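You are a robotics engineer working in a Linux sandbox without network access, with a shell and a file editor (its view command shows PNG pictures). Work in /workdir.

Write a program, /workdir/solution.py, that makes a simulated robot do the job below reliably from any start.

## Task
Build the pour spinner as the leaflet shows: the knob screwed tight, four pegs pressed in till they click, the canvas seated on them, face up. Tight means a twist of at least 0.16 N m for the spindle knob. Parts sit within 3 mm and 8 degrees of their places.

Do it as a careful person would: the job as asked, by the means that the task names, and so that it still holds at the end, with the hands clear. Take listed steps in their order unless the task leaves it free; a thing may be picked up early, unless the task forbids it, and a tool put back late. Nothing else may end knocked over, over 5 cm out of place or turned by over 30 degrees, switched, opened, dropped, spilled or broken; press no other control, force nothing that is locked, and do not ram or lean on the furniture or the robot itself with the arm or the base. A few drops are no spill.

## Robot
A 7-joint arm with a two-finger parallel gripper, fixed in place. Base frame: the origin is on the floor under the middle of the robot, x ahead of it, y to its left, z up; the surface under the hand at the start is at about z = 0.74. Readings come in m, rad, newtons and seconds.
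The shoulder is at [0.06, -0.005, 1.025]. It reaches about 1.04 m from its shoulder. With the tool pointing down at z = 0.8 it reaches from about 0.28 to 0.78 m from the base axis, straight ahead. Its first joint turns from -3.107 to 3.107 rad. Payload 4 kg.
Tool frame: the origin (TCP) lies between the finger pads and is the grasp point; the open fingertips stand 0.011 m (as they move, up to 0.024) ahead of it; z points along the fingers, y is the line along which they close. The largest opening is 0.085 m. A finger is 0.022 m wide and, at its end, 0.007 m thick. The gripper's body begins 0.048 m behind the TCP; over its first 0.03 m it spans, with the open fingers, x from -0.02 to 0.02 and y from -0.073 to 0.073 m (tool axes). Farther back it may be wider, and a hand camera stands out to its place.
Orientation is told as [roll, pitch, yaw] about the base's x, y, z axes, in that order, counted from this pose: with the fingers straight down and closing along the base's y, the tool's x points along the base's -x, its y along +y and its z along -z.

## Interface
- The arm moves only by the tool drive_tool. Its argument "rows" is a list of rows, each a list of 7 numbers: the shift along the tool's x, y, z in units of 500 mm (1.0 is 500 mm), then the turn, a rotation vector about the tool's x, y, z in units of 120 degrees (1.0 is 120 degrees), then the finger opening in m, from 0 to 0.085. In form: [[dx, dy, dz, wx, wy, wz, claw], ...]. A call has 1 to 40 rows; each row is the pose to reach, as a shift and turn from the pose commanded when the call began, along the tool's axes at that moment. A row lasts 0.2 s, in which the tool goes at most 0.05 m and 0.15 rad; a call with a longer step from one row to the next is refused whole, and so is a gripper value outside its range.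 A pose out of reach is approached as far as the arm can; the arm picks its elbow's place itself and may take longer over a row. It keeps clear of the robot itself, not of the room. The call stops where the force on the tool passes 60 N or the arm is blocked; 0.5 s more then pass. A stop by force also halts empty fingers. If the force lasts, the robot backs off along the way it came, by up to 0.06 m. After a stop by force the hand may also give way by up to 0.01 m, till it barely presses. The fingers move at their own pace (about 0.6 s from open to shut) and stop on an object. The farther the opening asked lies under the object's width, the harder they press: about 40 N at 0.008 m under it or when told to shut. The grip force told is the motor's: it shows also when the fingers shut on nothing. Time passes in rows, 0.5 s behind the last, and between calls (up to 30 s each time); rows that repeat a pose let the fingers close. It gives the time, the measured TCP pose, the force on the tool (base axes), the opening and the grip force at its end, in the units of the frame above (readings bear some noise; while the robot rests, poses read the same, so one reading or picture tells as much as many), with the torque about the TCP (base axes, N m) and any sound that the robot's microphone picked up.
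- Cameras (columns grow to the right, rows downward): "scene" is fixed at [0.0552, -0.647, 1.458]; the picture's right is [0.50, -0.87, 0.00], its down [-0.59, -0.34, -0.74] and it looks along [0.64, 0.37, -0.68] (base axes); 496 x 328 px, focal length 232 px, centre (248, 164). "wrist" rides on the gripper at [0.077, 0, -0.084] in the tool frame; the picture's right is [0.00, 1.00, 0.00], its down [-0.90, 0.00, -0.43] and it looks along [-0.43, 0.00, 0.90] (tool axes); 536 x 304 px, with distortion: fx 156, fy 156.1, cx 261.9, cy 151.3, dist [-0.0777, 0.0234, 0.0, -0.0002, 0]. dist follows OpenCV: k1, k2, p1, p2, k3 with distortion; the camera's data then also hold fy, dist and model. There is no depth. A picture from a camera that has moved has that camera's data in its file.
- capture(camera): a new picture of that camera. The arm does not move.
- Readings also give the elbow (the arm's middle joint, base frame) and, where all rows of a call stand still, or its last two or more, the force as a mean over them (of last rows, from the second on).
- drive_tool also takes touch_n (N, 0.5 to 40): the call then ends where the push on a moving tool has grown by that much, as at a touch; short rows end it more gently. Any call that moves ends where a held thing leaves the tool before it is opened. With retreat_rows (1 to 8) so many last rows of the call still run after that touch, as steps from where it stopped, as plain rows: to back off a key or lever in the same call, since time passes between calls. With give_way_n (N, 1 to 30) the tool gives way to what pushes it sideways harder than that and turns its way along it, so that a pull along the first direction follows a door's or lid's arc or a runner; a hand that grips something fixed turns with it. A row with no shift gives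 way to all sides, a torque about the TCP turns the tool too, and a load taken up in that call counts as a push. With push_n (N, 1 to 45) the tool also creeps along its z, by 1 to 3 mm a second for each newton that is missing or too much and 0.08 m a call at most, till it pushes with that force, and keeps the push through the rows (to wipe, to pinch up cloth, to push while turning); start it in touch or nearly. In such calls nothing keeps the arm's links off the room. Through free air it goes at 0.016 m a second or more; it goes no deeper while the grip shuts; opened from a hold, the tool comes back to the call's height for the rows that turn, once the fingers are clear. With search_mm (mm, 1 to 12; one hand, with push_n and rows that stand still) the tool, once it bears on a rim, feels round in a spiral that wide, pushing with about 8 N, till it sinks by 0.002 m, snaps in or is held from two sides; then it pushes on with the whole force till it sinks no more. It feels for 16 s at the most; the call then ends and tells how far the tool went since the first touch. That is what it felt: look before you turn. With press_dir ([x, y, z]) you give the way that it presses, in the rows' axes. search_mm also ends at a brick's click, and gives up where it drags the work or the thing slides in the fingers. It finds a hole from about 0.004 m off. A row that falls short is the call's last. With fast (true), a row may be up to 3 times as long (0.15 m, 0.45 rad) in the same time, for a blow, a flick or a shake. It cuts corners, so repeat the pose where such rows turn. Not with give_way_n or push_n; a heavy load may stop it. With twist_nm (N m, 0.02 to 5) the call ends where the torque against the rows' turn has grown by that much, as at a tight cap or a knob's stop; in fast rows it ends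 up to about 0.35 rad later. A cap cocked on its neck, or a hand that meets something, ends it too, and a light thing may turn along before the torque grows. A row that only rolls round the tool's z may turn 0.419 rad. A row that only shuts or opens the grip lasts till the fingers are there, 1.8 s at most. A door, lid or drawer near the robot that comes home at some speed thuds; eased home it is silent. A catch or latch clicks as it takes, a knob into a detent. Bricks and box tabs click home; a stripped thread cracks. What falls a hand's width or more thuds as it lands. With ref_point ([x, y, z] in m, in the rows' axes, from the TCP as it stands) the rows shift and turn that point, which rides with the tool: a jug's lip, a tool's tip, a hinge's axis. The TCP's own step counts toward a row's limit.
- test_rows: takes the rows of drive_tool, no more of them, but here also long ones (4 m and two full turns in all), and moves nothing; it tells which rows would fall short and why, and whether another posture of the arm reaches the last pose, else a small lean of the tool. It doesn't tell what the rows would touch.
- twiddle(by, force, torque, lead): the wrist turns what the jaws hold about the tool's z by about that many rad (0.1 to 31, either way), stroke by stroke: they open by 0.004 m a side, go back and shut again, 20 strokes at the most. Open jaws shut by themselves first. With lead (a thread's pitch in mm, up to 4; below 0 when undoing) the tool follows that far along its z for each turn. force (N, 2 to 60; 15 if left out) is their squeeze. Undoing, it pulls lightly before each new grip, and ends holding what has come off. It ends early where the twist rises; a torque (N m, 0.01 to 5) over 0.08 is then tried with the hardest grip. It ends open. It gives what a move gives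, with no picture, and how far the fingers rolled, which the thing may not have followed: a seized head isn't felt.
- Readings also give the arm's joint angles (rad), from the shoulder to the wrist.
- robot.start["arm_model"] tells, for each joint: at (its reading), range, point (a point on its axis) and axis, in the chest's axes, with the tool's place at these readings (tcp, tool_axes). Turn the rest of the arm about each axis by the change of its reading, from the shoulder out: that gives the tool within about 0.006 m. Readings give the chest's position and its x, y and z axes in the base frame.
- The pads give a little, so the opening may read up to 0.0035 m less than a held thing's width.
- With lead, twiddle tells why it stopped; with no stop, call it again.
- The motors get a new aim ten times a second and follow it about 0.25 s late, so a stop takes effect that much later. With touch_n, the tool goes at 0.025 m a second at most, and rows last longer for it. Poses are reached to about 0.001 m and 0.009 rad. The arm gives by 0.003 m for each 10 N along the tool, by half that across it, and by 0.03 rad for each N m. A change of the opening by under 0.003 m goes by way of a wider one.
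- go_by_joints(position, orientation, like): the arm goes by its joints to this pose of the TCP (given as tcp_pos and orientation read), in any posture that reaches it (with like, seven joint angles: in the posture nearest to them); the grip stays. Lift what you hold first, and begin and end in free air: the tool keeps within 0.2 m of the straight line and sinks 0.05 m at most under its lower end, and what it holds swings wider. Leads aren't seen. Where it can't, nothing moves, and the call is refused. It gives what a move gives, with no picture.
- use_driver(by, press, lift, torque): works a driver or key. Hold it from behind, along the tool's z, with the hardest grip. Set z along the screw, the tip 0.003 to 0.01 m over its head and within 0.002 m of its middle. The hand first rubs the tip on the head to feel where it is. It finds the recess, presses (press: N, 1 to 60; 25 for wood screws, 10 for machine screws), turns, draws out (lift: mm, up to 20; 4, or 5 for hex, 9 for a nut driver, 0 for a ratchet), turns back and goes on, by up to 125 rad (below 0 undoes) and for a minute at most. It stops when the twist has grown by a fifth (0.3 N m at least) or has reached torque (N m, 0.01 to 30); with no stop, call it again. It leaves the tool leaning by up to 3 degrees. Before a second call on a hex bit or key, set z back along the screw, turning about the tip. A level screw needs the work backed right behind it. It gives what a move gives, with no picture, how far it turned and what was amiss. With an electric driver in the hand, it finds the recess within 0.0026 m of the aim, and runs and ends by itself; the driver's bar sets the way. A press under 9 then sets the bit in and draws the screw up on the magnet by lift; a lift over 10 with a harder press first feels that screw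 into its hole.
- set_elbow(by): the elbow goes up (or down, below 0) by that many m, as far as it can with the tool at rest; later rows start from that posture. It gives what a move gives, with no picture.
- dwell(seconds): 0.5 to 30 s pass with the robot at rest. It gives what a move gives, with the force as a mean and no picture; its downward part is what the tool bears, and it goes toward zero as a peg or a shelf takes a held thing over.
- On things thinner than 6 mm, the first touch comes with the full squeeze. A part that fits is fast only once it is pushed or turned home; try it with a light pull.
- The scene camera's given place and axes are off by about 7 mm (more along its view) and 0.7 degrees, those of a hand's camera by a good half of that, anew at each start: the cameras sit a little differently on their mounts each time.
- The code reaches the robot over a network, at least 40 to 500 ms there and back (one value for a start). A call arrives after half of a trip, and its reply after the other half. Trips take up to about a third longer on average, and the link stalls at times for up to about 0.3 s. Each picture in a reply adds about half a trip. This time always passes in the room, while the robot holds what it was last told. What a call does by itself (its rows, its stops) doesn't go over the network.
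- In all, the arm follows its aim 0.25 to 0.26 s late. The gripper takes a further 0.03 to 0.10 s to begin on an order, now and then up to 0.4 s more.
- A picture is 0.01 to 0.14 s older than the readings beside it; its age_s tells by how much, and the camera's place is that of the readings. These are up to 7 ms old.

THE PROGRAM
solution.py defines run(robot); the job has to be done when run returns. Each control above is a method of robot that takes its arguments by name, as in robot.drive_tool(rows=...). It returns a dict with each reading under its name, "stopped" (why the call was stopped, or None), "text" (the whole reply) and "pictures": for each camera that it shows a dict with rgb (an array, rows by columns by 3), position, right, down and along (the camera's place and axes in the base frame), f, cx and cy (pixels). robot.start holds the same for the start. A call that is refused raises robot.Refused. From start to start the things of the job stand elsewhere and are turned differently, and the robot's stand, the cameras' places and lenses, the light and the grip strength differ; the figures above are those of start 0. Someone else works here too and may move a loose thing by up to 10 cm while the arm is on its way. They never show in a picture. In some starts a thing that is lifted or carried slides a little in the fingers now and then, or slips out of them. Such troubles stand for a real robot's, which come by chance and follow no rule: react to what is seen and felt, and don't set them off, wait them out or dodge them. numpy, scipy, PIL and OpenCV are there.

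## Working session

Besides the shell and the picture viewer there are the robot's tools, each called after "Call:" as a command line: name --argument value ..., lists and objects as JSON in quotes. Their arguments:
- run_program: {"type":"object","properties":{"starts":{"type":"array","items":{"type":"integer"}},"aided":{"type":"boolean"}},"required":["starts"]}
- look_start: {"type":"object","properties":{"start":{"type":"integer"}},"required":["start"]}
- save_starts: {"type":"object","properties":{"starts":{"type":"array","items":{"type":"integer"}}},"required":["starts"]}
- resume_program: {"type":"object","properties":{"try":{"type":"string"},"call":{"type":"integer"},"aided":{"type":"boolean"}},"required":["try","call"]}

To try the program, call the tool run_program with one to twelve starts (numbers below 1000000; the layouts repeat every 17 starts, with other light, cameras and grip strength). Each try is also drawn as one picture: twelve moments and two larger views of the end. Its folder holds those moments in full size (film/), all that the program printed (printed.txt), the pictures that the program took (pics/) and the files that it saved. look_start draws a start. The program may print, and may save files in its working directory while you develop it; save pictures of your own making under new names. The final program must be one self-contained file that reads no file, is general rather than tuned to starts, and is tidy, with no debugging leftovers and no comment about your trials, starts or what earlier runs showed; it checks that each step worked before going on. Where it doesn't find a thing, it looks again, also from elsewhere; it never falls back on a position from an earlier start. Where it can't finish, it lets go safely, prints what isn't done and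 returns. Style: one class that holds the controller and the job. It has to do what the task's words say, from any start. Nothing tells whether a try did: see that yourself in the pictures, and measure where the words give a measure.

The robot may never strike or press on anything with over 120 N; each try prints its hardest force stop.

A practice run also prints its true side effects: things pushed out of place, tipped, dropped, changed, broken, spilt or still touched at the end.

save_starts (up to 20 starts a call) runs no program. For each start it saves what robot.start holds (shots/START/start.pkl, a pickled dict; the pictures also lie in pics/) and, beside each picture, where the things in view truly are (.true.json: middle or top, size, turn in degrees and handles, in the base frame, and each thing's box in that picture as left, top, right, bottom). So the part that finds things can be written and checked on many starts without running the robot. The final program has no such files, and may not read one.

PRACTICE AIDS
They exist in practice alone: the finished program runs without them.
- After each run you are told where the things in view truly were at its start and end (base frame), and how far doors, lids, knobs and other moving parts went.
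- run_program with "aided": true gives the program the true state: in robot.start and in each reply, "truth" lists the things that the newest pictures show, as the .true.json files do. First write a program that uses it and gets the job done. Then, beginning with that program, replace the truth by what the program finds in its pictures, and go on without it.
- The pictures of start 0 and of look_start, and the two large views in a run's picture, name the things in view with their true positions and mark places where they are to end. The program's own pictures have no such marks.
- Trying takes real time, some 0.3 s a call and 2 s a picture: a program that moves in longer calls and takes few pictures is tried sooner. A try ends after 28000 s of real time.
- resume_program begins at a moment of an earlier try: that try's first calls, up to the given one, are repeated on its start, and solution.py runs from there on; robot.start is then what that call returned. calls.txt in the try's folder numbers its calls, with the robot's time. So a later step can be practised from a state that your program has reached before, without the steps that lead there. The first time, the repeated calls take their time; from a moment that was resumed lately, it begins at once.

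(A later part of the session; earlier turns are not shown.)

```bash
cd /workdir && wc -l src/*.py && cat src/a_geom.py src/b_shapes.py src/c_views.py
```

```text
   93 src/a_geom.py
  153 src/b_shapes.py
  184 src/c_views.py
   65 src/d_calib.py
  170 src/e_find.py
  167 src/f_plan.py
  335 src/g_ctrl.py
  524 src/h_job.py
 1691 total
"""Builds the pour spinner: bearing, hub, both arms, collar, knob, four pegs and the canvas."""
from itertools import product
from types import SimpleNamespace as Record

import cv2
import numpy as np
from scipy.optimize import least_squares
from scipy.spatial.transform import Rotation

UP = np.array([0.0, 0.0, 1.0])
TABLE = 0.7405
OPEN = 0.085


# ---------------------------------------------------------------- geometry

def unit(v):
    return v / np.maximum(np.linalg.norm(v, axis=-1, keepdims=True), 1e-12)


def length(v):
    return float(np.linalg.norm(v))


def wrap(angle, period=2 * np.pi):
    return (angle + period / 2) % period - period / 2


def heading(angle):
    return np.array([np.cos(angle), np.sin(angle), 0.0])


def bearing_of(v):
    return float(np.arctan2(v[1], v[0]))


def turn(rotvec):
    return cv2.Rodrigues(np.asarray(rotvec, float))[0]


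def rotvec_of(matrix):
    return Rotation.from_matrix(matrix[:3, :3]).as_rotvec()


def frame(position=(0, 0, 0), axes=np.eye(3)):
    pose = np.eye(4)
    pose[:3, :3], pose[:3, 3] = axes, position
    return pose


def upright(position, yaw=0.0):
    return frame(position, turn(yaw * UP))


def inverse(pose):
    return frame(-pose[:3, :3].T @ pose[:3, 3], pose[:3, :3].T)


def carry(pose, points):
    return np.asarray(points) @ pose[:3, :3].T + pose[:3, 3]


def shifted(pose, by):
    return frame(pose[:3, 3] + by, pose[:3, :3])


def turned(pose, rotvec, about=None):
    """The pose turned about a point (its own origin unless given)."""
    about = pose[:3, 3] if about is None else about
    spin = turn(rotvec)
    return frame(about + spin @ (pose[:3, 3] - about), spin @ pose[:3, :3])


def swing(a, b):
    """The shortest rotation vector that takes direction a to direction b."""
    axis = np.cross(a, b)
    return unit(axis) * np.arctan2(length(axis), a @ b)


def tilt_of(pose):
    return float(np.arccos(np.clip(pose[2, 2], -1, 1)))


def hand(twist, lean=0.0, toward=0.0):
    """Tool axes: fingers down, camera on the side `twist`, then the tips leant `toward` a bearing."""
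    down = np.array([heading(twist), heading(twist - np.pi / 2), -UP]).T
    return turn(lean * heading(toward - np.pi / 2)) @ down


def tip_ahead(width):
    """How far the fingertips stand ahead of the TCP at this opening."""
    return np.sqrt(0.0571 ** 2 - (width / 2 - 0.0049) ** 2) - 0.0325


# ---------------------------------------------------------------- shapes
# A shape is a set of turned walls (z0, z1, r0, r1, bore) and blocks (low corner, high corner)
# with the edges that a camera sees on it. Its origin is the middle of its underside.

def shape(walls=(), blocks=(), rings=(), lines=(), pitch=0.002):
    points, tangents = [], []
    for radius, z, *middle in rings:
        angles = np.linspace(0, 2 * np.pi, max(16, int(2 * np.pi * radius / pitch)), endpoint=False)
        spokes = np.c_[np.cos(angles), np.sin(angles), 0 * angles]
        points.append(radius * spokes + [*(middle or (0, 0)), z])
        tangents.append(np.cross(UP, spokes))
    for a, b in np.array(lines, float):
        count = max(2, int(length(b - a) / pitch))
        points.append(a + np.outer((np.arange(count) + 0.5) / count, b - a))
        tangents.append(np.tile(unit(b - a), (count, 1)))
    size = max([np.abs(np.vstack(points)).max()] + [wall[1] for wall in walls])
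    return Record(walls=walls, blocks=np.array(blocks, float), pitch=pitch, size=size,
                  points=np.vstack(points), tangents=np.vstack(tangents))


def corners(low, high):
    return np.array([[x, y, z] for x in (low[0], high[0]) for y in (low[1], high[1])
                     for z in (low[2], high[2])])


def block_lines(low, high):
    ends = corners(low, high)
    return [(ends[i], ends[i | bit]) for i in range(8) for bit in (1, 2, 4) if not i & bit]


def slab(x, y, z, rings=(), pitch=0.004):
    block = (-x / 2, -y / 2, 0), (x / 2, y / 2, z)
    return shape(blocks=[block], lines=block_lines(*block), rings=rings, pitch=pitch)


def puck(radius, height, marks=()):
    return shape(walls=[(0, height, radius, radius, 0)], pitch=0.0015,
                 rings=[(radius, 0), (radius, height)] + [(mark, height) for mark in marks])


def spinner_arm(notch_up):
    half, side, height, notch = 0.088, 0.011, 0.014, 0.0114
    rings = [(0.00415, height, way * PEG_RADIUS, 0) for way in (-1, 1)]
    if not notch_up:
        return slab(2 * half, 2 * side, height, rings + [(0.0053, height)], 0.003)
    ends = [((-half, -side, 0), (-notch, side, height)), ((notch, -side, 0), (half, side, height))]
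    middle = (-half, -side, 0), (half, side, height / 2)
    return shape(blocks=ends + [middle], lines=block_lines(*ends[0]) + block_lines(*ends[1]),
                 rings=rings + [(0.0053, height / 2)], pitch=0.003)


def crossed_arms():
    half, side, height = 0.088, 0.011, 0.014
    bars = [((-half, -side, 0), (half, side, height)), ((-side, -half, 0), (side, half, height))]
    return shape(blocks=bars, lines=block_lines(*bars[0]) + block_lines(*bars[1]), pitch=0.002,
                 rings=[(0.00415, height, *(PEG_RADIUS * heading(k * np.pi / 2))[:2]) for k in range(4)])


def peg_rack():
    bar, foot = ((-0.1, -0.016, 0), (0.1, 0.016, 0.016)), ((-0.1, -0.022, 0), (0.1, 0.022, 0.005))
    return shape(blocks=[bar, foot], lines=block_lines(*bar), pitch=0.004,
                 rings=[(0.004, 0.016, x, 0) for x in (-0.075, -0.025, 0.025, 0.075)])


PEG_RADIUS, FLANGE = 0.0725, 0.045
TRAY_RADIUS, TRAY_FLOOR, TRAY_RIM = 0.13, 0.011, 0.032
LEAFLET_LEAN = 0.56
SHAPES = {
    "bearing": puck(0.017, 0.011, (0.014, 0.0093, 0.005)),
    "hub": puck(0.025, 0.014, (0.005,)),
    "blue arm": spinner_arm(True),
    "orange arm": spinner_arm(False),
    "rotor": crossed_arms(),
    "collar": puck(0.0125, 0.010, (0.005,)),
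    "knob": shape(walls=[(0, 0.005, 0.009, 0.009, 0), (0.005, 0.0135, 0.016, 0.016, 0),
                         (0.0135, 0.0175, 0.012, 0.012, 0)],
                  rings=[(0.016, 0.005), (0.016, 0.0135), (0.012, 0.0175)], pitch=0.0015),
    "peg": shape(walls=[(0, 0.009, 0.0038, 0.0038, 0), (0.009, 0.036, 0.008, 0.008, 0),
                        (0.036, 0.045, 0.008, 0.012, 0), (0.045, 0.055, 0.0048, 0.0036, 0)],
                 rings=[(0.0038, 0), (0.008, 0.009), (0.012, 0.045), (0.0048, 0.045), (0.0032, 0.055)],
                 pitch=0.0015),
    "canvas": slab(0.15, 0.15, 0.016),
    "rack": peg_rack(),
    "rest": slab(0.17, 0.06, 0.04),
    "leaflet": slab(0.313, 0.42, 0.004, pitch=0.008),
    "bottle": shape(walls=[(0, 0.12, 0.025, 0.025, 0), (0.12, 0.16, 0.02, 0.008, 0)],
                    rings=[(0.025, 0)], pitch=0.005),
    "tray": shape(walls=[(0, TRAY_RIM, TRAY_RADIUS, TRAY_RADIUS, 0.1265),
                         (0, TRAY_FLOOR, TRAY_RADIUS, TRAY_RADIUS, 0),
                         (0, 0.018, 0.0215, 0.0215, 0), (0.018, 0.029, 0.0215, 0.011, 0),
                         (0.029, 0.09, 0.005, 0.0045, 0)],
                  rings=[(TRAY_RADIUS, TRAY_RIM), (0.1265, TRAY_RIM), (0.0215, 0.018)], pitch=0.004),
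}


def distance_to(body, points):
    """Signed distance from points (in the shape's frame) to the shape."""
    nearest = np.full(points.shape[:-1], np.inf)
    radius, z = np.hypot(points[..., 0], points[..., 1]), points[..., 2]
    for z0, z1, r0, r1, bore in body.walls:
        across = radius - np.interp(z, (z0, z1), (r0, r1))
        across = np.maximum(across, bore - radius) if bore else across
        along = np.maximum(z0 - z, z - z1)
        outside = np.hypot(np.maximum(across, 0), np.maximum(along, 0))
        nearest = np.minimum(nearest, outside + np.minimum(np.maximum(across, along), 0))
    for low, high in body.blocks:
        over = np.maximum(low - points, points - high)
        outside = np.linalg.norm(np.maximum(over, 0), axis=-1)
        nearest = np.minimum(nearest, outside + np.minimum(over.max(-1), 0))
    return nearest


def middle_of(thing):
    return carry(thing.pose, thing.body.points[:, 2].max() / 2 * UP)


def outline(body, pose, eye, others=()):
    """Edge points and their directions (base frame) that are in sight from `eye`."""
    local_eye = carry(inverse(pose), eye)
    points, tangents = [body.points], [body.tangents]
    away, side = np.hypot(*local_eye[:2]), bearing_of(local_eye)
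    for z0, z1, r0, r1, _ in body.walls:
        grazing = (r0 + (local_eye[2] - z0) * (r1 - r0) / (z1 - z0)) / max(away, 1e-6)
        if abs(grazing) < 0.95:
            count = max(1, int((z1 - z0) / body.pitch))
            for way in (-1, 1):
                spoke = heading(side + way * np.arccos(grazing))
                a, b = r0 * spoke + z0 * UP, r1 * spoke + z1 * UP
                points.append(a + np.outer((np.arange(count) + 0.5) / count, b - a))
                tangents.append(np.tile(unit(b - a), (count, 1)))
    points, tangents = carry(pose, np.vstack(points)), np.vstack(tangents) @ pose[:3, :3].T
    sight = points[:, None] + unit(eye - points)[:, None] * np.geomspace(0.001, 0.09, 18)[:, None]
    seen = distance_to(body, carry(inverse(pose), sight)).min(1) > -0.0002
    for other, place in others:
        seen &= distance_to(other, carry(inverse(place), sight)).min(1) > -0.0002
    return points[seen], tangents[seen]


def hand_pieces(width):
    """Convex pieces of the fingers (tool frame), each given by its corners."""
    tip, gap, pieces = tip_ahead(width), width / 2, []
    for way in (-1, 1):
        pad = corners((-0.011, gap, tip - 0.038), (0.011, gap + 0.0075, tip))
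        neck = corners((-0.008, gap + 0.004, tip - 0.038), (0.008, gap + 0.014, tip - 0.02))
        heel = corners((-0.0135, gap + 0.004, tip - 0.064), (0.0135, gap + 0.029, tip - 0.046))
        link = corners((-0.02, gap + 0.001, tip - 0.052), (0.02, gap + 0.014, tip - 0.041))
        root = corners((-0.02, 0.006, -0.085), (0.02, 0.02, -0.075))
        knuckle = corners((-0.0135, 0.045, -0.095), (0.0135, 0.071, -0.078))
        pieces += [piece * (1, way, 1) for piece in
                   (pad, np.r_[neck, heel], np.r_[link, root], np.r_[heel, knuckle])]
    return pieces


# ---------------------------------------------------------------- pictures

def make_view(picture, tool=None, width=OPEN):
    """A picture with its camera; `tool` is the tool's pose if the camera rides on it."""
    u, _, vt = np.linalg.svd(np.array([picture[k] for k in ("right", "down", "along")]).T)
    rgb = picture["rgb"].astype(np.float32)
    view = Record(rgb=rgb, tool=tool, width=width, told=frame(picture["position"], u @ vt),
                  focal=np.array([picture["f"], picture.get("fy", picture["f"])]),
                  centre=np.array([picture["cx"], picture["cy"]]),
                  dist=np.array(picture.get("dist", np.zeros(5)), float))
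    return mounted(view, np.eye(4))


def mounted(view, mount):
    """Puts the camera where the mount's correction says, and masks the fingers."""
    view.camera = view.told @ mount
    view.eye = view.camera[:3, 3]
    rows, columns = view.rgb.shape[:2]
    clear = np.zeros((rows, columns), np.uint8)
    clear[2:-2, 2:-2] = 1
    if view.tool is not None:
        clear[int(0.87 * rows):] = 0
        for piece in hand_pieces(view.width):
            pixels = np.clip(project(view, carry(view.tool, piece)), -2000, 2000)
            cv2.fillConvexPoly(clear, cv2.convexHull(np.round(pixels).astype(np.int32)), 0)
    view.clear = cv2.erode(clear, np.ones((3, 3), np.uint8)).astype(np.float32)
    return view


def project(view, points, camera=None):
    camera = view.camera if camera is None else camera
    local = (points - camera[:3, 3]) @ camera[:3, :3]
    flat = np.clip(local[..., :2] / np.maximum(local[..., 2:], 1e-3), -6, 6)
    x, y = flat[..., 0], flat[..., 1]
    k1, k2, p1, p2, k3 = view.dist
    r2 = x * x + y * y
    gain = 1 + r2 * (k1 + r2 * (k2 + r2 * k3))
    bent = np.stack([x * gain + 2 * p1 * x * y + p2 * (r2 + 2 * x * x),
                     y * gain + 2 * p2 * x * y + p1 * (r2 + 2 * y * y)], -1)
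    return bent * view.focal + view.centre


def sample(image, pixels, method=cv2.INTER_LINEAR, border=cv2.BORDER_CONSTANT):
    grid = np.clip(pixels, -9, 9999).astype(np.float32)
    if grid.ndim == 2:
        return cv2.remap(image, grid[None], None, method, borderMode=border)[0]
    return cv2.remap(image, grid, None, method, borderMode=border)


def sight_lines(view, body, pose, others=()):
    """The shape's visible edge points with their pixels and edge normals in a picture."""
    points, tangents = outline(body, pose, view.eye, others)
    pixels = project(view, points)
    run = project(view, points + 0.0002 * tangents) - pixels
    keep = sample(view.clear, pixels) > 0.99 if len(points) else np.zeros(0, bool)
    share = np.minimum(np.linalg.norm(run, axis=1) / 0.0002 * body.pitch, 2.0)
    normals = unit(run)[:, ::-1] * (1, -1)
    return points[keep], pixels[keep], normals[keep], share[keep]


def edge_profiles(view, pixels, normals, reach):
    """Contrast along each normal, less the contrast across it, at quarter-pixel steps."""
    steps = np.arange(-reach - 0.5, reach + 0.51, 0.25)
    line = pixels[:, None] + steps[:, None] * normals[:, None]
    along = 0.75 * normals[:, None, ::-1] * (1, -1)
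    left, right = (sample(view.rgb, line + way * along, cv2.INTER_CUBIC, cv2.BORDER_REPLICATE)
                   for way in (-1, 1))
    middle = (left + right) / 2
    step = np.linalg.norm(middle[:, 4:] - middle[:, :-4], axis=2)
    slant = np.linalg.norm(left - right, axis=2)[:, 2:-2] / 1.5
    level = np.linalg.norm(middle, axis=2).mean(1, keepdims=True) + 40
    return steps[2:-2], step / level, slant / level


def find_edges(view, pixels, normals, reach):
    """Offset of the best edge near each pixel, and how much it is to be trusted (0 to 1)."""
    steps, step, slant = edge_profiles(view, pixels, normals, reach)
    inner = step[:, 1:-1]
    peak = (inner >= step[:, :-2]) & (inner > step[:, 2:])
    clean = np.maximum(inner - slant[:, 1:-1], 0) * peak
    best = np.argmax(np.sqrt(clean) * np.exp(-(steps[1:-1] / reach) ** 2), axis=1)
    rows = np.arange(len(pixels))
    a, b, c = step[rows, best], step[rows, best + 1], step[rows, best + 2]
    offset = steps[best + 1] + 0.125 * np.clip((a - c) / np.minimum(a - 2 * b + c, -1e-9), -1, 1)
    strength = clean[rows, best] ** 2
    return offset, strength / (strength + 0.025 ** 2)


def fit(views, body, pose, slack, others=(), reaches=(4, 3, 2, 1.5, 1.5), about=None, axes=np.eye(3)):
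    """Moves a shape onto the edges in the pictures.

    `slack` is how far it may be off: three shifts and three turns along `axes`, 0 where fixed.
    Returns its pose, the share of its outline that lies on edges, and how much outline was seen.
    """
    slack, total = np.asarray(slack, float), np.zeros(6)
    pivot = np.zeros(3) if about is None else about
    support = seen = 0.0
    for reach in reaches:
        middle, rows = carry(pose, pivot), []
        for view in views:
            points, pixels, normals, share = sight_lines(view, body, pose, others)
            if len(points) < 6:
                continue
            offset, trust = find_edges(view, pixels, normals, reach)
            pull = np.stack([((project(view, points + 1e-4 * axis) - pixels) * normals).sum(1) / 1e-4
                             for axis in axes.T], 1)
            rows.append(np.c_[pull, np.cross((points - middle) @ axes, pull), offset, trust, share])
        if not rows:
            return Record(pose=pose, support=0.0, seen=0.0)
        rows = np.vstack(rows)
        slope, (offset, trust, share) = rows[:, :6] * slack, rows[:, 6:].T
        move = np.zeros(6)
        for scale in (reach, reach / 2, reach / 3):
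            weight = share * trust / (1 + ((offset - slope @ move) / scale) ** 2) ** 2 / 2
            move = np.linalg.solve(slope.T @ (slope * weight[:, None]) + np.eye(6),
                                   slope.T @ (weight * offset) - total)
        total += move
        pose = shifted(turned(pose, axes @ (move * slack)[3:], middle), axes @ (move * slack)[:3])
        seen = share.sum()
        support = (share * trust * np.exp(-((offset - slope @ move) / 0.9) ** 2)).sum() / seen
    return Record(pose=pose, support=support, seen=seen)


def level_grid(area, height, cell):
    xs, ys = np.arange(area[0], area[1], cell), np.arange(area[2], area[3], cell)
    return np.stack([*np.meshgrid(xs, ys, indexing="ij"), np.full((len(xs), len(ys)), height)], -1)


def lay_flat(view, grid):
    """A picture laid on a level grid, and its sharpness there in pixels a cell (0 where hidden)."""
    rows, columns = grid.shape[:2]
    cell = grid[1, 0, 0] - grid[0, 0, 0]
    i, j = np.mgrid[:rows // 4 + 2, :columns // 4 + 2]
    sparse = grid[0, 0] + np.stack([i, j, 0 * i], -1) * 4 * cell
    sharp = view.focal[0] * cell * (view.eye[2] - grid[0, 0, 2]) / ((sparse - view.eye) ** 2).sum(2)
    dense = cv2.warpAffine(np.dstack([project(view, sparse), sharp]).astype(np.float32),
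                           np.diag([4.0, 4.0, 1.0])[:2], (columns, rows))
    pixels = dense[..., :2]
    flat = np.maximum(sample(view.rgb, pixels, cv2.INTER_CUBIC, cv2.BORDER_REPLICATE), 0)
    return flat, np.maximum(dense[..., 2], 0) * (sample(view.clear, pixels) > 0.99)


def overhead(views, area, height, cell=0.002):
    """The pictures laid flat on a level: mean edge direction, median colour and cover."""
    grid = level_grid(area, height, cell)
    edges, layers, weights = 0, [], []
    for view in views:
        flat, sharp = lay_flat(view, grid)
        weight = np.minimum(1.5 * cv2.erode(sharp, np.ones((3, 3), np.uint8)), 1) ** 2
        light = cv2.GaussianBlur(np.log(flat + 20), (0, 0), 0.6)
        gx, gy = (cv2.Scharr(light, -1, *way) / 32 for way in ((0, 1), (1, 0)))
        doubled = [cv2.transform(part, np.ones((1, 3))) for part in (gx * gx - gy * gy, 2 * gx * gy)]
        edges = edges + np.array(doubled) * weight / (cv2.magnitude(*doubled) + 0.05 ** 2)
        layers.append(flat)
        weights.append(weight)
    layers, weights = np.array(layers), np.array(weights)
    cover, order = weights.sum(0), np.argsort(layers[..., 1], axis=0)
    middle = np.argmax(np.cumsum(np.take_along_axis(weights, order, 0), 0) >= cover / 2, axis=0)
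    colour = np.take_along_axis(layers, np.take_along_axis(order, middle[None], 0)[..., None], 0)[0]
    return Record(grid=grid, cell=cell, colour=colour, cover=cover, edges=edges / (cover + 0.05))


def match(level, body, height, yaw=0.0):
    """How well the shape's edges at that height fit a level's edges, for every place on it."""
    on_level = (abs(body.points[:, 2] - height) < 0.0021) & (abs(body.tangents[:, 2]) < 0.1)
    points = body.points[on_level] @ turn(yaw * UP).T / level.cell
    doubled = 2 * (np.arctan2(body.tangents[on_level, 1], body.tangents[on_level, 0]) + yaw)
    half = int(np.abs(points[:, :2]).max()) + 2
    kernel = np.zeros((2 * half + 1, 2 * half + 1, 2), np.float32)
    i, j = np.round(points[:, :2] + half).astype(int).T
    np.add.at(kernel, (i, j), -np.c_[np.cos(doubled), np.sin(doubled)] / len(points))
    return sum(cv2.filter2D(level.edges[k], -1, kernel[..., k], borderType=cv2.BORDER_CONSTANT)
               for k in (0, 1))


def peaks(score, count, apart, floor):
    score, found = score.copy(), []
    while len(found) < count and score.max() > floor:
        i, j = np.unravel_index(score.argmax(), score.shape)
        found.append((i, j))
        score[max(0, i - apart):i + apart + 1, max(0, j - apart):j + apart + 1] = -np.inf
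    return found
```

```bash
cd /workdir && cat src/d_calib.py src/e_find.py src/f_plan.py
```

```text
# ---------------------------------------------------------------- calibration

def speck_tracks(views, area, tray, search, cell=0.0015, half=7):
    """Follows the table's paint specks through the pictures: rows of speck, view, pixel."""
    grid = level_grid(area, TABLE, cell)
    off_tray = np.linalg.norm(grid - tray, axis=2) > TRAY_RADIUS + 0.02
    tints, sharpness, salience = [], [], []
    for view in views:
        flat, sharp = lay_flat(view, grid)
        light = np.log(flat + 10)
        tint = light[..., ::2] - light[..., 1:2]
        blob = np.linalg.norm(cv2.GaussianBlur(tint, (0, 0), 1.5) - cv2.GaussianBlur(tint, (0, 0), 5), axis=2)
        tints.append(np.dstack([tint, light[..., 1] / 2]))
        sharpness.append(cv2.erode(sharp, np.ones((2 * half + 3,) * 2, np.uint8)) * off_tray * 0.002 / cell)
        salience.append(blob * (blob == cv2.dilate(blob, np.ones((11, 11), np.uint8))))
    sharpness, span = np.array(sharpness), half + search
    best = sharpness.argmax(0)
    score = np.take_along_axis(np.array(salience), best[None], 0)[0] * ((sharpness > 0.4).sum(0) >= 3)
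    score[:span] = score[-span:] = score[:, :span] = score[:, -span:] = 0
    rows = []
    for speck, (i, j) in enumerate(peaks(score, 160, half, 0.06)):
        patch = tints[best[i, j]][i - half:i + half + 1, j - half:j + half + 1]
        track = []
        for k in np.flatnonzero(sharpness[:, i, j] > 0.4):
            fits = cv2.matchTemplate(tints[k][i - span:i + span + 1, j - span:j + span + 1],
                                     patch, cv2.TM_CCOEFF_NORMED)
            a, b = np.unravel_index(fits.argmax(), fits.shape)
            if fits[a, b] > 0.85 and 0 < min(a, b) and max(a, b) < 2 * search:
                fine = [(low - high) / (2 * (low - 2 * fits[a, b] + high) - 1e-9) for low, high in
                        ((fits[a - 1, b], fits[a + 1, b]), (fits[a, b - 1], fits[a, b + 1]))]
                spot = grid[i, j] + cell * np.array([a - search + fine[0], b - search + fine[1], 0])
                track.append((speck, k, *project(views[k], spot), sharpness[k, i, j]))
        rows += track if len(track) >= 3 else []
    return np.array(rows).reshape(-1, 5)


def solve_mount(views, tracks):
    """The camera mount's correction that makes all sightings of each speck agree."""
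    speck, seen_in, sharp = tracks[:, 0].astype(int), tracks[:, 1].astype(int), tracks[:, 4]
    lens = np.diag([*views[0].focal, 1.0])
    lens[:2, 2] = views[0].centre
    flat = cv2.undistortPointsIter(tracks[:, None, 2:4].copy(), lens, views[0].dist, None, None, (3, 30, 1e-9))
    rays = np.c_[flat[:, 0], np.ones(len(tracks))]
    told = np.array([view.told for view in views])[seen_in]
    slack = np.array([0.005, 0.005, 0.006, 0.01, 0.01, 0.01, 0.001])

    def mount(x):
        return frame(x[:3] * slack[:3], turn(x[3:6] * slack[3:6]))

    def misses(x):
        cameras = told @ mount(x)
        ways, eyes = np.einsum("nij,nj->ni", cameras[:, :3, :3], rays), cameras[:, :3, 3]
        hits = (eyes + ways * ((TABLE + x[6] * slack[6] - eyes[:, 2]) / ways[:, 2])[:, None])[:, :2]
        mass = weight * sharp ** 2
        mean = np.stack([np.bincount(speck, mass * h) for h in hits.T], 1)[speck]
        return (hits - mean / np.bincount(speck, mass)[speck, None]) * sharp[:, None] / 0.0005

    x, weight = np.zeros(7), np.ones(len(tracks))
    for scale in (16, 8, 4, 2, 1.5, 1.5):
        x = least_squares(lambda x: np.r_[(misses(x) * np.sqrt(weight)[:, None]).ravel(), x], x, max_nfev=4).x
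        miss = np.linalg.norm(misses(x), axis=1)
        weight = 1 / (1 + (miss / scale) ** 2) ** 2
    return mount(x)


# ---------------------------------------------------------------- finding things

def ring_of(radius, z):
    return np.array([radius * heading(a) + z * UP for a in np.arange(12) * np.pi / 6])


def row_of(xs, ys, z):
    return np.array([[x, y, z] for x in xs for y in ys])


def lying(position, yaw):
    """A peg on its side, its middle over `position` and its nub toward `yaw`."""
    axes = turn(yaw * UP) @ turn([0, np.radians(83.7), 0])
    return frame(position + 0.007 * UP - 0.0275 * heading(yaw), axes)


def peg_profile():
    half = [(0, 0.0038), (0.009, 0.0038), (0.009, 0.008), (0.036, 0.008), (0.045, 0.012),
            (0.045, 0.0048), (0.055, 0.0036)]
    path = [(z - 0.0275, r, 0.01) for z, r in half + [(z, -r) for z, r in half[::-1]] + half[:1]]
    return shape(lines=list(zip(path, path[1:])), pitch=0.0015)


def look_of(name, level, face, tint, least, yaws=(0.0,), drawn=None, pose=upright, beside=None):
    """How a thing shows: the height of its clearest edges, spots on its top and their tint,
    the least score that counts, the turns to try, and spots beside it that are darker."""
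    return Record(name=name, level=level, face=face, tint=tint, least=least, yaws=yaws,
                  drawn=drawn or SHAPES[name], pose=pose, beside=beside)


HALF_TURN = np.arange(45) * np.pi / 45
ARM_FACE = row_of((-0.06, -0.04, -0.02, 0.02, 0.04, 0.06), (-0.004, 0.004), 0.014)
PEG_AXIS = np.outer((0.014, 0.02, 0.026, 0.032, 0.038), UP)
LOOKS = {
    "bearing": look_of("bearing", 0.011, ring_of(0.0117, 0.011), "red", 0.38),
    "hub": look_of("hub", 0.014, ring_of(0.017, 0.014), "black", 0.45),
    "blue arm": look_of("blue arm", 0.014, ARM_FACE, "blue", 0.5, HALF_TURN),
    "orange arm": look_of("orange arm", 0.014, ARM_FACE, "orange", 0.5, HALF_TURN),
    "collar": look_of("collar", 0.010, ring_of(0.009, 0.010), "brass", 0.42),
    "knob": look_of("knob", 0.012, ring_of(0.009, 0.0175), "black", 0.48),
    "peg": look_of("peg", 0.045, ring_of(0.0085, 0.045), "white", 0.38),
    "lying peg": look_of("peg", 0.010, PEG_AXIS, "white", 0.28, np.arange(30) * np.pi / 15, peg_profile(),
                         lying, np.r_[PEG_AXIS[:4] + (0, 0.013, 0), PEG_AXIS[:4] - (0, 0.013, 0)]),
    "canvas": look_of("canvas", 0.016, row_of((-0.05, 0, 0.05), (-0.05, 0, 0.05), 0.016), "white", 0.55,
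                      HALF_TURN[:23]),
    "rack": look_of("rack", 0.016, row_of((-0.09, -0.05, 0, 0.05, 0.09), (-0.008, 0.008), 0.016), "wood", 0.45,
                    HALF_TURN),
}


def above(value, low, high):
    return np.clip((value - low) / (high - low), 0, 1)


def tint_match(colour, tint):
    """How well colours (as multiples of the bare table's) fit a tint, from 0 to 1."""
    r, g, b = np.moveaxis(np.log(np.maximum(colour, 0) + 0.04), -1, 0)
    vivid = np.maximum(np.maximum(r, g), b) - np.minimum(np.minimum(r, g), b)
    if tint == "red":
        return above(r - g, 0.08, 0.3) * above(g - b, 0.7, 0.35)
    if tint == "black":
        return above(g, -0.25, -0.65) * above(vivid, 0.7, 0.4)
    if tint == "blue":
        return above(b - r, 0.35, 0.7) * above(g - r, 0.1, 0.3)
    if tint == "orange":
        return above(r - g, 0.2, 0.42) * above(r - b, 0.45, 0.8)
    if tint == "brass":
        return above(g - b, 0.15, 0.45) * above(r - g, 0.65, 0.4) * above(r - g, -0.15, 0)
    if tint == "wood":
        return above(r - b, 0.15, 0.35) * above(r - g, 0.5, 0.3)
    if tint == "vivid":
        return above(vivid, 0.7, 1.1)
    return above(vivid, 0.45, 0.25) * above(g, -1.3, -0.7)


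def colours_at(views, points):
    pixels = [project(view, points) for view in views]
    return np.vstack([sample(view.rgb, p)[sample(view.clear, p) > 0.99] for view, p in zip(views, pixels)])


def face_tint(views, look, pose, grey):
    """How well the thing's top has its colour in the pictures that show it."""
    colours = colours_at(views, carry(pose, look.face))
    if len(colours) < 3:
        return 0.0
    tint = float(tint_match(colours / grey, look.tint).mean())
    if look.beside is not None:
        beside = colours_at(views, carry(pose, look.beside))
        tint *= above(np.log((colours.mean() + 9) / (beside.mean() + 9)), 0.02, 0.15) if len(beside) else 0
    return tint


def nearest_views(views, point, count):
    """The pictures that show a point from nearest."""
    showing = [view for view in views if sample(view.clear, project(view, point[None]))[0] > 0.99]
    return sorted(showing, key=lambda view: length(view.eye - point))[:count]


def mean_over(level, image, points):
    """For every place on a level, the image's mean at these points around it."""
    spots = np.round(points[:, :2] / level.cell).astype(int)
    half = np.abs(spots).max()
    padded = cv2.copyMakeBorder(image, half, half, half, half, cv2.BORDER_REPLICATE)
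    return sum(padded[i:i + image.shape[0], j:j + image.shape[1]] for i, j in spots + half) / len(spots)


def candidates(views, look, area, floor, grey, count, allowed=None):
    """Things of one look that stand on a floor within an area, fitted and rated, the best first."""
    level = overhead(views, area, floor + look.level)
    tinted = tint_match(level.colour / grey, look.tint).astype(np.float32)
    light = np.log(level.colour[..., 1] + 9)
    best, best_yaw = np.zeros(tinted.shape), np.zeros(tinted.shape)
    for yaw in look.yaws:
        pose = look.pose(np.zeros(3), yaw)
        colour = mean_over(level, tinted, carry(pose, look.face))
        if look.beside is not None:
            colour *= above(mean_over(level, light, carry(pose, look.face))
                            - mean_over(level, light, carry(pose, look.beside)), 0.02, 0.15)
        score = match(level, look.drawn, look.level, yaw) * (0.15 + 0.85 * colour)
        best_yaw[score > best] = yaw
        best = np.maximum(best, score)
    if allowed is not None:
        best *= allowed(level.grid)
    found = []
    for spot in peaks(best, count, 8, 0.12):
        showing = nearest_views(views, level.grid[spot], 5) or views
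        start = look.pose(np.array([*level.grid[spot][:2], floor]), best_yaw[spot])
        result = fit(showing, SHAPES[look.name], start, (0.003, 0.003, 0, 0, 0, 0.1 * (len(look.yaws) > 1)),
                     reaches=(2.5, 2, 1.5))
        score = np.sqrt(result.support * best[spot] * face_tint(showing, look, result.pose, grey))
        found.append(Record(body=SHAPES[look.name], look=look, pose=result.pose, floor=floor, score=score))
    return sorted(found, key=lambda thing: -thing.score)


def find_tray(views, area):
    level = overhead(views, area, TABLE + TRAY_RIM, 0.005)
    for spot in peaks(match(level, SHAPES["tray"], TRAY_RIM), 1, 1, 0.55):
        start = upright([*level.grid[spot][:2], TABLE])
        return fit(views, SHAPES["tray"], start, (0.01, 0.01, 0, 0, 0, 0)).pose
    return None


def find_leaflet(views, tray):
    """The leaflet that leans behind the tray, found by its long lower edge."""
    x, y = tray[:2]
    level = overhead(views, (x + TRAY_RADIUS, x + 0.34, y - 0.45, y + 0.45), TABLE + 0.004, 0.003)
    foot = shape(lines=[((0, -0.21, 0), (0, 0.21, 0))], pitch=0.003)
    found = []
    for yaw in np.arange(-0.2, 0.21, 0.0125):
        score = match(level, foot, 0, yaw)
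        found += [(score[spot], yaw, level.grid[spot]) for spot in peaks(score, 1, 1, 0.25)]
    fits = []
    for _, yaw, middle in sorted(found, key=lambda entry: -entry[0])[:2]:
        for aside in np.arange(-0.03, 0.031, 0.01):
            start = upright(middle, yaw) @ frame((0, aside, 0), turn([0, LEAFLET_LEAN - np.pi / 2, 0]))
            fits.append(fit(nearest_views(views, middle, 4) or views, SHAPES["leaflet"],
                            start @ frame((0.1565, 0, -0.004)), (0.01, 0.01, 0, 0, 0, 0.03), reaches=(4, 3, 2)))
    return max(fits, key=lambda result: result.support).pose if fits else None


def find_bottles(views, area, grey):
    """The paint bottles: vivid patches wider than any part, each standing at its patch's near end."""
    level = overhead(views, area, TABLE + 0.01, 0.004)
    vivid = ((tint_match(level.colour / grey, "vivid") > 0.5) & (level.cover > 0.1)).astype(np.uint8)
    wide = cv2.erode(vivid, cv2.getStructuringElement(cv2.MORPH_ELLIPSE, (9, 9)), borderValue=0)
    count, labels = cv2.connectedComponents(wide)
    feet = [min(level.grid[labels == label], key=lambda p: length(p[:2])) for label in range(1, count)]
    return [upright([*foot[:2] + 0.01 * unit(foot[:2]), TABLE]) for foot in feet]


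# ---------------------------------------------------------------- reach, room and grips

UPPER_ARM, FOREARM, WRIST_TO_TCP, FULL_STRETCH = 0.4208, 0.3143, 0.3095, 0.730
GROOVE = 0.007
CORNER_DEPTH = 0.021  # any deeper, the lower finger would meet the peg under that corner


def hand_cloud(width):
    """Points on the hand (tool frame): the pads, and all the rest with camera and wrist."""
    tip = tip_ahead(width)
    pad = np.array([[x, width / 2 + y, tip - z] for x in np.linspace(-0.011, 0.011, 5)
                    for y in (0, 0.007) for z in (0, 0.005, 0.01, 0.016, 0.023, 0.03, 0.037)])
    camera = corners((0.035, -0.03, -0.125), (0.097, 0.03, -0.075))
    rest = [(piece[i] + piece[j]) / 2 for piece in hand_pieces(width)[1:4] + [camera * (1, 1, 1)]
            for i in range(len(piece)) for j in range(i % 2, i + 1, 2)]
    rest += [point for z, radius in ((-0.075, 0.038), (-0.11, 0.042), (-0.15, 0.046), (-0.2, 0.048),
                                     (-0.26, 0.05), (-0.31, 0.06)) for point in ring_of(radius, z)]
    rest = np.unique(np.round(np.r_[rest, np.array(rest) * (1, -1, 1)] / 0.003), axis=0) * 0.003
    return np.r_[pad, pad * (1, -1, 1)], rest


def posture(shoulder, tool):
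    """With the elbow up: the stretch from shoulder to wrist, the wrist's bend and the hand's roll."""
    span = tool[:3, 3] - WRIST_TO_TCP * tool[:3, 2] - shoulder
    stretch, along = length(span), unit(span)
    across = unit(np.cross(UP, along))
    cosine = np.clip((UPPER_ARM ** 2 + stretch ** 2 - FOREARM ** 2) / (2 * UPPER_ARM * stretch), -1, 1)
    forearm = unit(span - UPPER_ARM * (cosine * along + np.sqrt(1 - cosine ** 2) * np.cross(along, across)))
    hinge = unit(np.cross(forearm, tool[:3, 2]))
    hinge = hinge if hinge @ across > -0.5 else -hinge
    roll = np.arctan2(np.cross(hinge, tool[:3, 1]) @ tool[:3, 2], -hinge @ tool[:3, 1])
    return stretch, float(np.arccos(np.clip(forearm @ tool[:3, 2], -1, 1))), float(roll)


def strain(shoulder, tool):
    """How awkward a pose is for the arm: 0 at ease, infinite out of reach."""
    stretch, bend, roll = posture(shoulder, tool)
    if not 0.26 < stretch < FULL_STRETCH or bend > 2.0 or abs(roll) > 2.75:
        return np.inf
    return float(above(stretch, 0.70, 0.74) + above(stretch, 0.34, 0.24) + above(bend, 0.35, 0)
                 + above(bend, 1.8, 2.1) + 0.06 * roll ** 2 + above(abs(roll), 2.2, 2.9))


def between(start, goal, share, long_way=False):
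    """The pose part of the way from start to goal, with lean and twist blended apart."""
    leans = [swing(-UP, pose[:3, 2]) for pose in (start, goal)]
    first, last = (bearing_of(turn(-lean) @ pose[:3, 0]) for lean, pose in zip(leans, (start, goal)))
    twist = wrap(last - first)
    twist -= 2 * np.pi * np.sign(twist) * long_way
    return frame(start[:3, 3] + share * (goal - start)[:3, 3],
                 turn(leans[0] + share * (leans[1] - leans[0])) @ hand(first + share * twist))


def steps(start, goal, pace=0.045, long_way=False):
    """Poses from start to goal, each within one row of the one before."""
    probes = [between(start, goal, share, long_way) for share in np.linspace(0, 1, 9)]
    angle = 8 * max(length(rotvec_of(inverse(a) @ b)) for a, b in zip(probes, probes[1:]))
    count = int(max(length((goal - start)[:3, 3]) / pace, angle / 0.135)) + 1
    return [between(start, goal, (k + 1) / count, long_way) for k in range(count)]


def backed(tool, by):
    return shifted(tool, -by * tool[:3, 2])


def grip_at(point, axes, on_pad, width, spare, floor, cost):
    """A grip that has `point` at a spot on the pads (across, from the tip), clear of the floor."""
    tool = frame(point - axes @ (on_pad[0], 0, tip_ahead(width) - on_pad[1]), axes)
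    tips = [(x, way * (w / 2 + y), tip_ahead(w)) for x in (-0.011, 0.011) for way in (-1, 1)
            for y in (0, 0.007) for w in (width, width + 2 * spare)]
    rise = max(0.0, floor + 0.0015 - carry(tool, tips)[:, 2].min())
    tool = shifted(tool, rise * UP)
    return Record(entry=tool, tool=tool, width=width, opening=width + 2 * spare, askew=abs(axes[2, 1]) > 0.05,
                  carried=np.eye(4), cost=cost + 120 * max(0.0, 0.008 - spare))


def squared(thing, in_hand):
    """A thing's pose in the hand once the closing pads have lined it up and centred it."""
    middle = thing.body.points[:, 2].max() / 2 * UP
    long_axis = in_hand[:3, 2 if thing.look.name == "peg" else 0]
    if len(thing.look.yaws) > 1 and abs(long_axis[1]) < 0.7:
        in_hand = turned(in_hand, swing(long_axis, unit(long_axis * (1, 0, 1))), carry(in_hand, middle))
    return shifted(in_hand, (0, -carry(in_hand, middle)[1], 0))


def corner_grip(canvas, slant, side, slope, tipping):
    """A pinch on the canvas's corner at (-x, +y), from a bearing `slant` right of its x axis.

    Low over the table the hand enters at a `slope`; its lower finger then tips the canvas up about
    the far edge of its rest until it lies parallel with the pads. `carried` is that motion, in which
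    the canvas also slides a little: away from a flat finger, down a steep one.
    """
    ahead, across, edge = heading(-slant), side * heading(-slant - np.pi / 2), np.array([1.0, 0, 0])
    tip = np.array([-0.075, 0.075, 0.008]) + CORNER_DEPTH * heading(-np.pi / 4)
    level = frame(tip - tip_ahead(0.016) * ahead, np.array([across, np.cross(ahead, across), ahead]).T)
    opening = (0.016 + 0.023 * np.sin(slope)) / np.cos(slope) + (0.009 if slope else 0.014)
    under = (opening - 0.016) / 2 - (0.004 if slope else 0.007)
    entry = shifted(level, under * UP + (tip_ahead(0.016) - tip_ahead(opening)) * ahead)
    entry = turned(entry, slope * edge, np.array([0, 0.075, 0]))
    tipped = canvas @ turned(np.eye(4), tipping * edge, np.array([0, -0.03, 0]))
    pushed = frame(np.interp(np.degrees(slope), (0, 25, 35, 45), (0.001, 0.003, 0.002, -0.004)) * ahead)
    return Record(entry=canvas @ entry, tool=tipped @ level, width=0.013, opening=opening, askew=False,
                  carried=tipped @ pushed @ inverse(canvas),
                  cost=5 * tipping + slope + 2 * abs(slant - np.pi / 4))


def grips_for(thing):
    """The ways to take a thing that suit its shape, each with a cost; not yet checked for room."""
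    name, pose, floor = thing.look.name, thing.pose, thing.floor
    leans, twists = np.radians([0, 8, 16, 24, 32, 40, -8, -16, -24]), np.arange(24) * np.pi / 12
    if name == "canvas":
        for slant, side in product(np.radians([30, 38, 45, 52, 60]), (1, -1)):
            for corner in np.arange(4) * np.pi / 2:
                yield corner_grip(pose @ upright((0, 0, 0), corner), slant, side, 0, 0)
            for slope, tipping in product(np.radians([25, 30, 35, 45]), np.radians([12, 16, 20, 24, 28])):
                near_left = pose @ upright((0, 0, 0), -np.pi / 2 * round(bearing_of(pose[:3, 0]) / (np.pi / 2)))
                yield corner_grip(near_left, slant, side, slope, tipping)
    elif name.endswith("arm"):
        for way, spare in product((0, np.pi), (0.008, 0.004)):
            twist = bearing_of(pose[:3, 0]) + way
            for offset, lean, roll in product((0.028, 0.045, -0.028, -0.045), leans, (0, -0.2, 0.2)):
                axes = turn(roll * heading(twist)) @ hand(twist, lean, twist)
                point = pose[:3, 3] - (offset + 0.012 * np.sign(offset) * abs(lean)) * heading(twist)
                yield grip_at(point, axes, (0, 0), 0.022, spare, floor,
                              1.5 * abs(lean) + 15 * abs(roll) + 0.7 * (offset < 0) + 0.8 * (abs(offset) > 0.03))
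    elif thing.look is LOOKS["lying peg"]:
        for way, lean, roll, skew, spare in product(np.arange(4), np.radians(range(-40, 61, 10)), (0, -0.25, 0.25),
                                                    (0, -0.22, 0.22, -0.45, 0.45), (0.008, 0.004)):
            twist, end_to_end = bearing_of(pose[:3, 2]) + way * np.pi / 2 + skew, way % 2
            if (end_to_end and (roll or abs(skew) > 0.3)) or (skew and spare < 0.008):
                continue
            axes = turn(roll * heading(twist)) @ hand(twist, lean, twist)
            toward_pin = -axes[:, 2] @ pose[:3, 2]
            along, width = (0.0275, 0.055) if end_to_end else (0.023 if toward_pin > 0.3 else 0.018, 0.016)
            grip = grip_at(carry(pose, along * UP) - 0.008 * UP, axes, (-0.011 * np.clip(3 * lean, -1, 1), 0), width,
                           spare + 0.012 * abs(skew) * (1 - end_to_end), floor,
                           2 * abs(roll) + 2 * abs(toward_pin - 0.7) + 6 * abs(skew) + end_to_end)
            grip.askew |= bool(skew or end_to_end)
            yield grip
    elif name == "peg":
        for twist, lean, spare in product(twists, np.r_[leans, 0.84, 0.96], (0.008, 0.004)):
            flange = carry(pose, FLANGE * UP)
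            grip = grip_at(flange, hand(twist, lean, twist), (np.clip(-0.028 * lean, -0.009, 0.009), 0), 0.009,
                           spare, flange[2] - 0.0007, 1.5 * abs(lean))
            grip.askew = abs(lean) > 0.45
            yield grip
    else:
        width = 2 * max(wall[2] for wall in thing.body.walls)
        for twist, lean, spare in product(twists, leans, (0.009, 0.004)):
            yield grip_at(pose[:3, 3], hand(twist, lean, twist), (-0.011 * np.sin(lean), 0), width, spare, floor,
                          1.5 * abs(lean))


def drags_for(peg):
    """The ways to bear on a lying peg, each with the bearings in which it then follows the fingers:
    any if it sits in the groove between the fingertips, else those along its axis."""
    yaw = bearing_of(peg.pose[:3, 2])
    for along, skew, lean, roll in product((0.014, 0.022, 0.03), np.arange(8) * np.pi / 4,
                                           np.radians(range(-30, 61, 15)), (0, -0.3, 0.3)):
        back, twist, in_groove = carry(peg.pose, along * UP) + 0.007 * UP, yaw + skew, abs(np.sin(skew)) < 0.1
        for aside in (0, -0.002, 0.002) if in_groove else (0,):
            drag = grip_at(back + aside * heading(yaw + np.pi / 2), turn(roll * heading(twist)) @ hand(twist, lean, twist),
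                           (-0.011 * np.clip(5 * lean, -1, 1), 0), GROOVE * in_groove, 0, back[2] - 0.002,
                           abs(lean) + 4 * abs(roll) + 200 * abs(aside) + 50 * abs(along - 0.022) + 1 - in_groove)
            drag.bearings = yaw + np.arange(0, 12, 1 if in_groove else 6) * np.pi / 6
            yield drag
```

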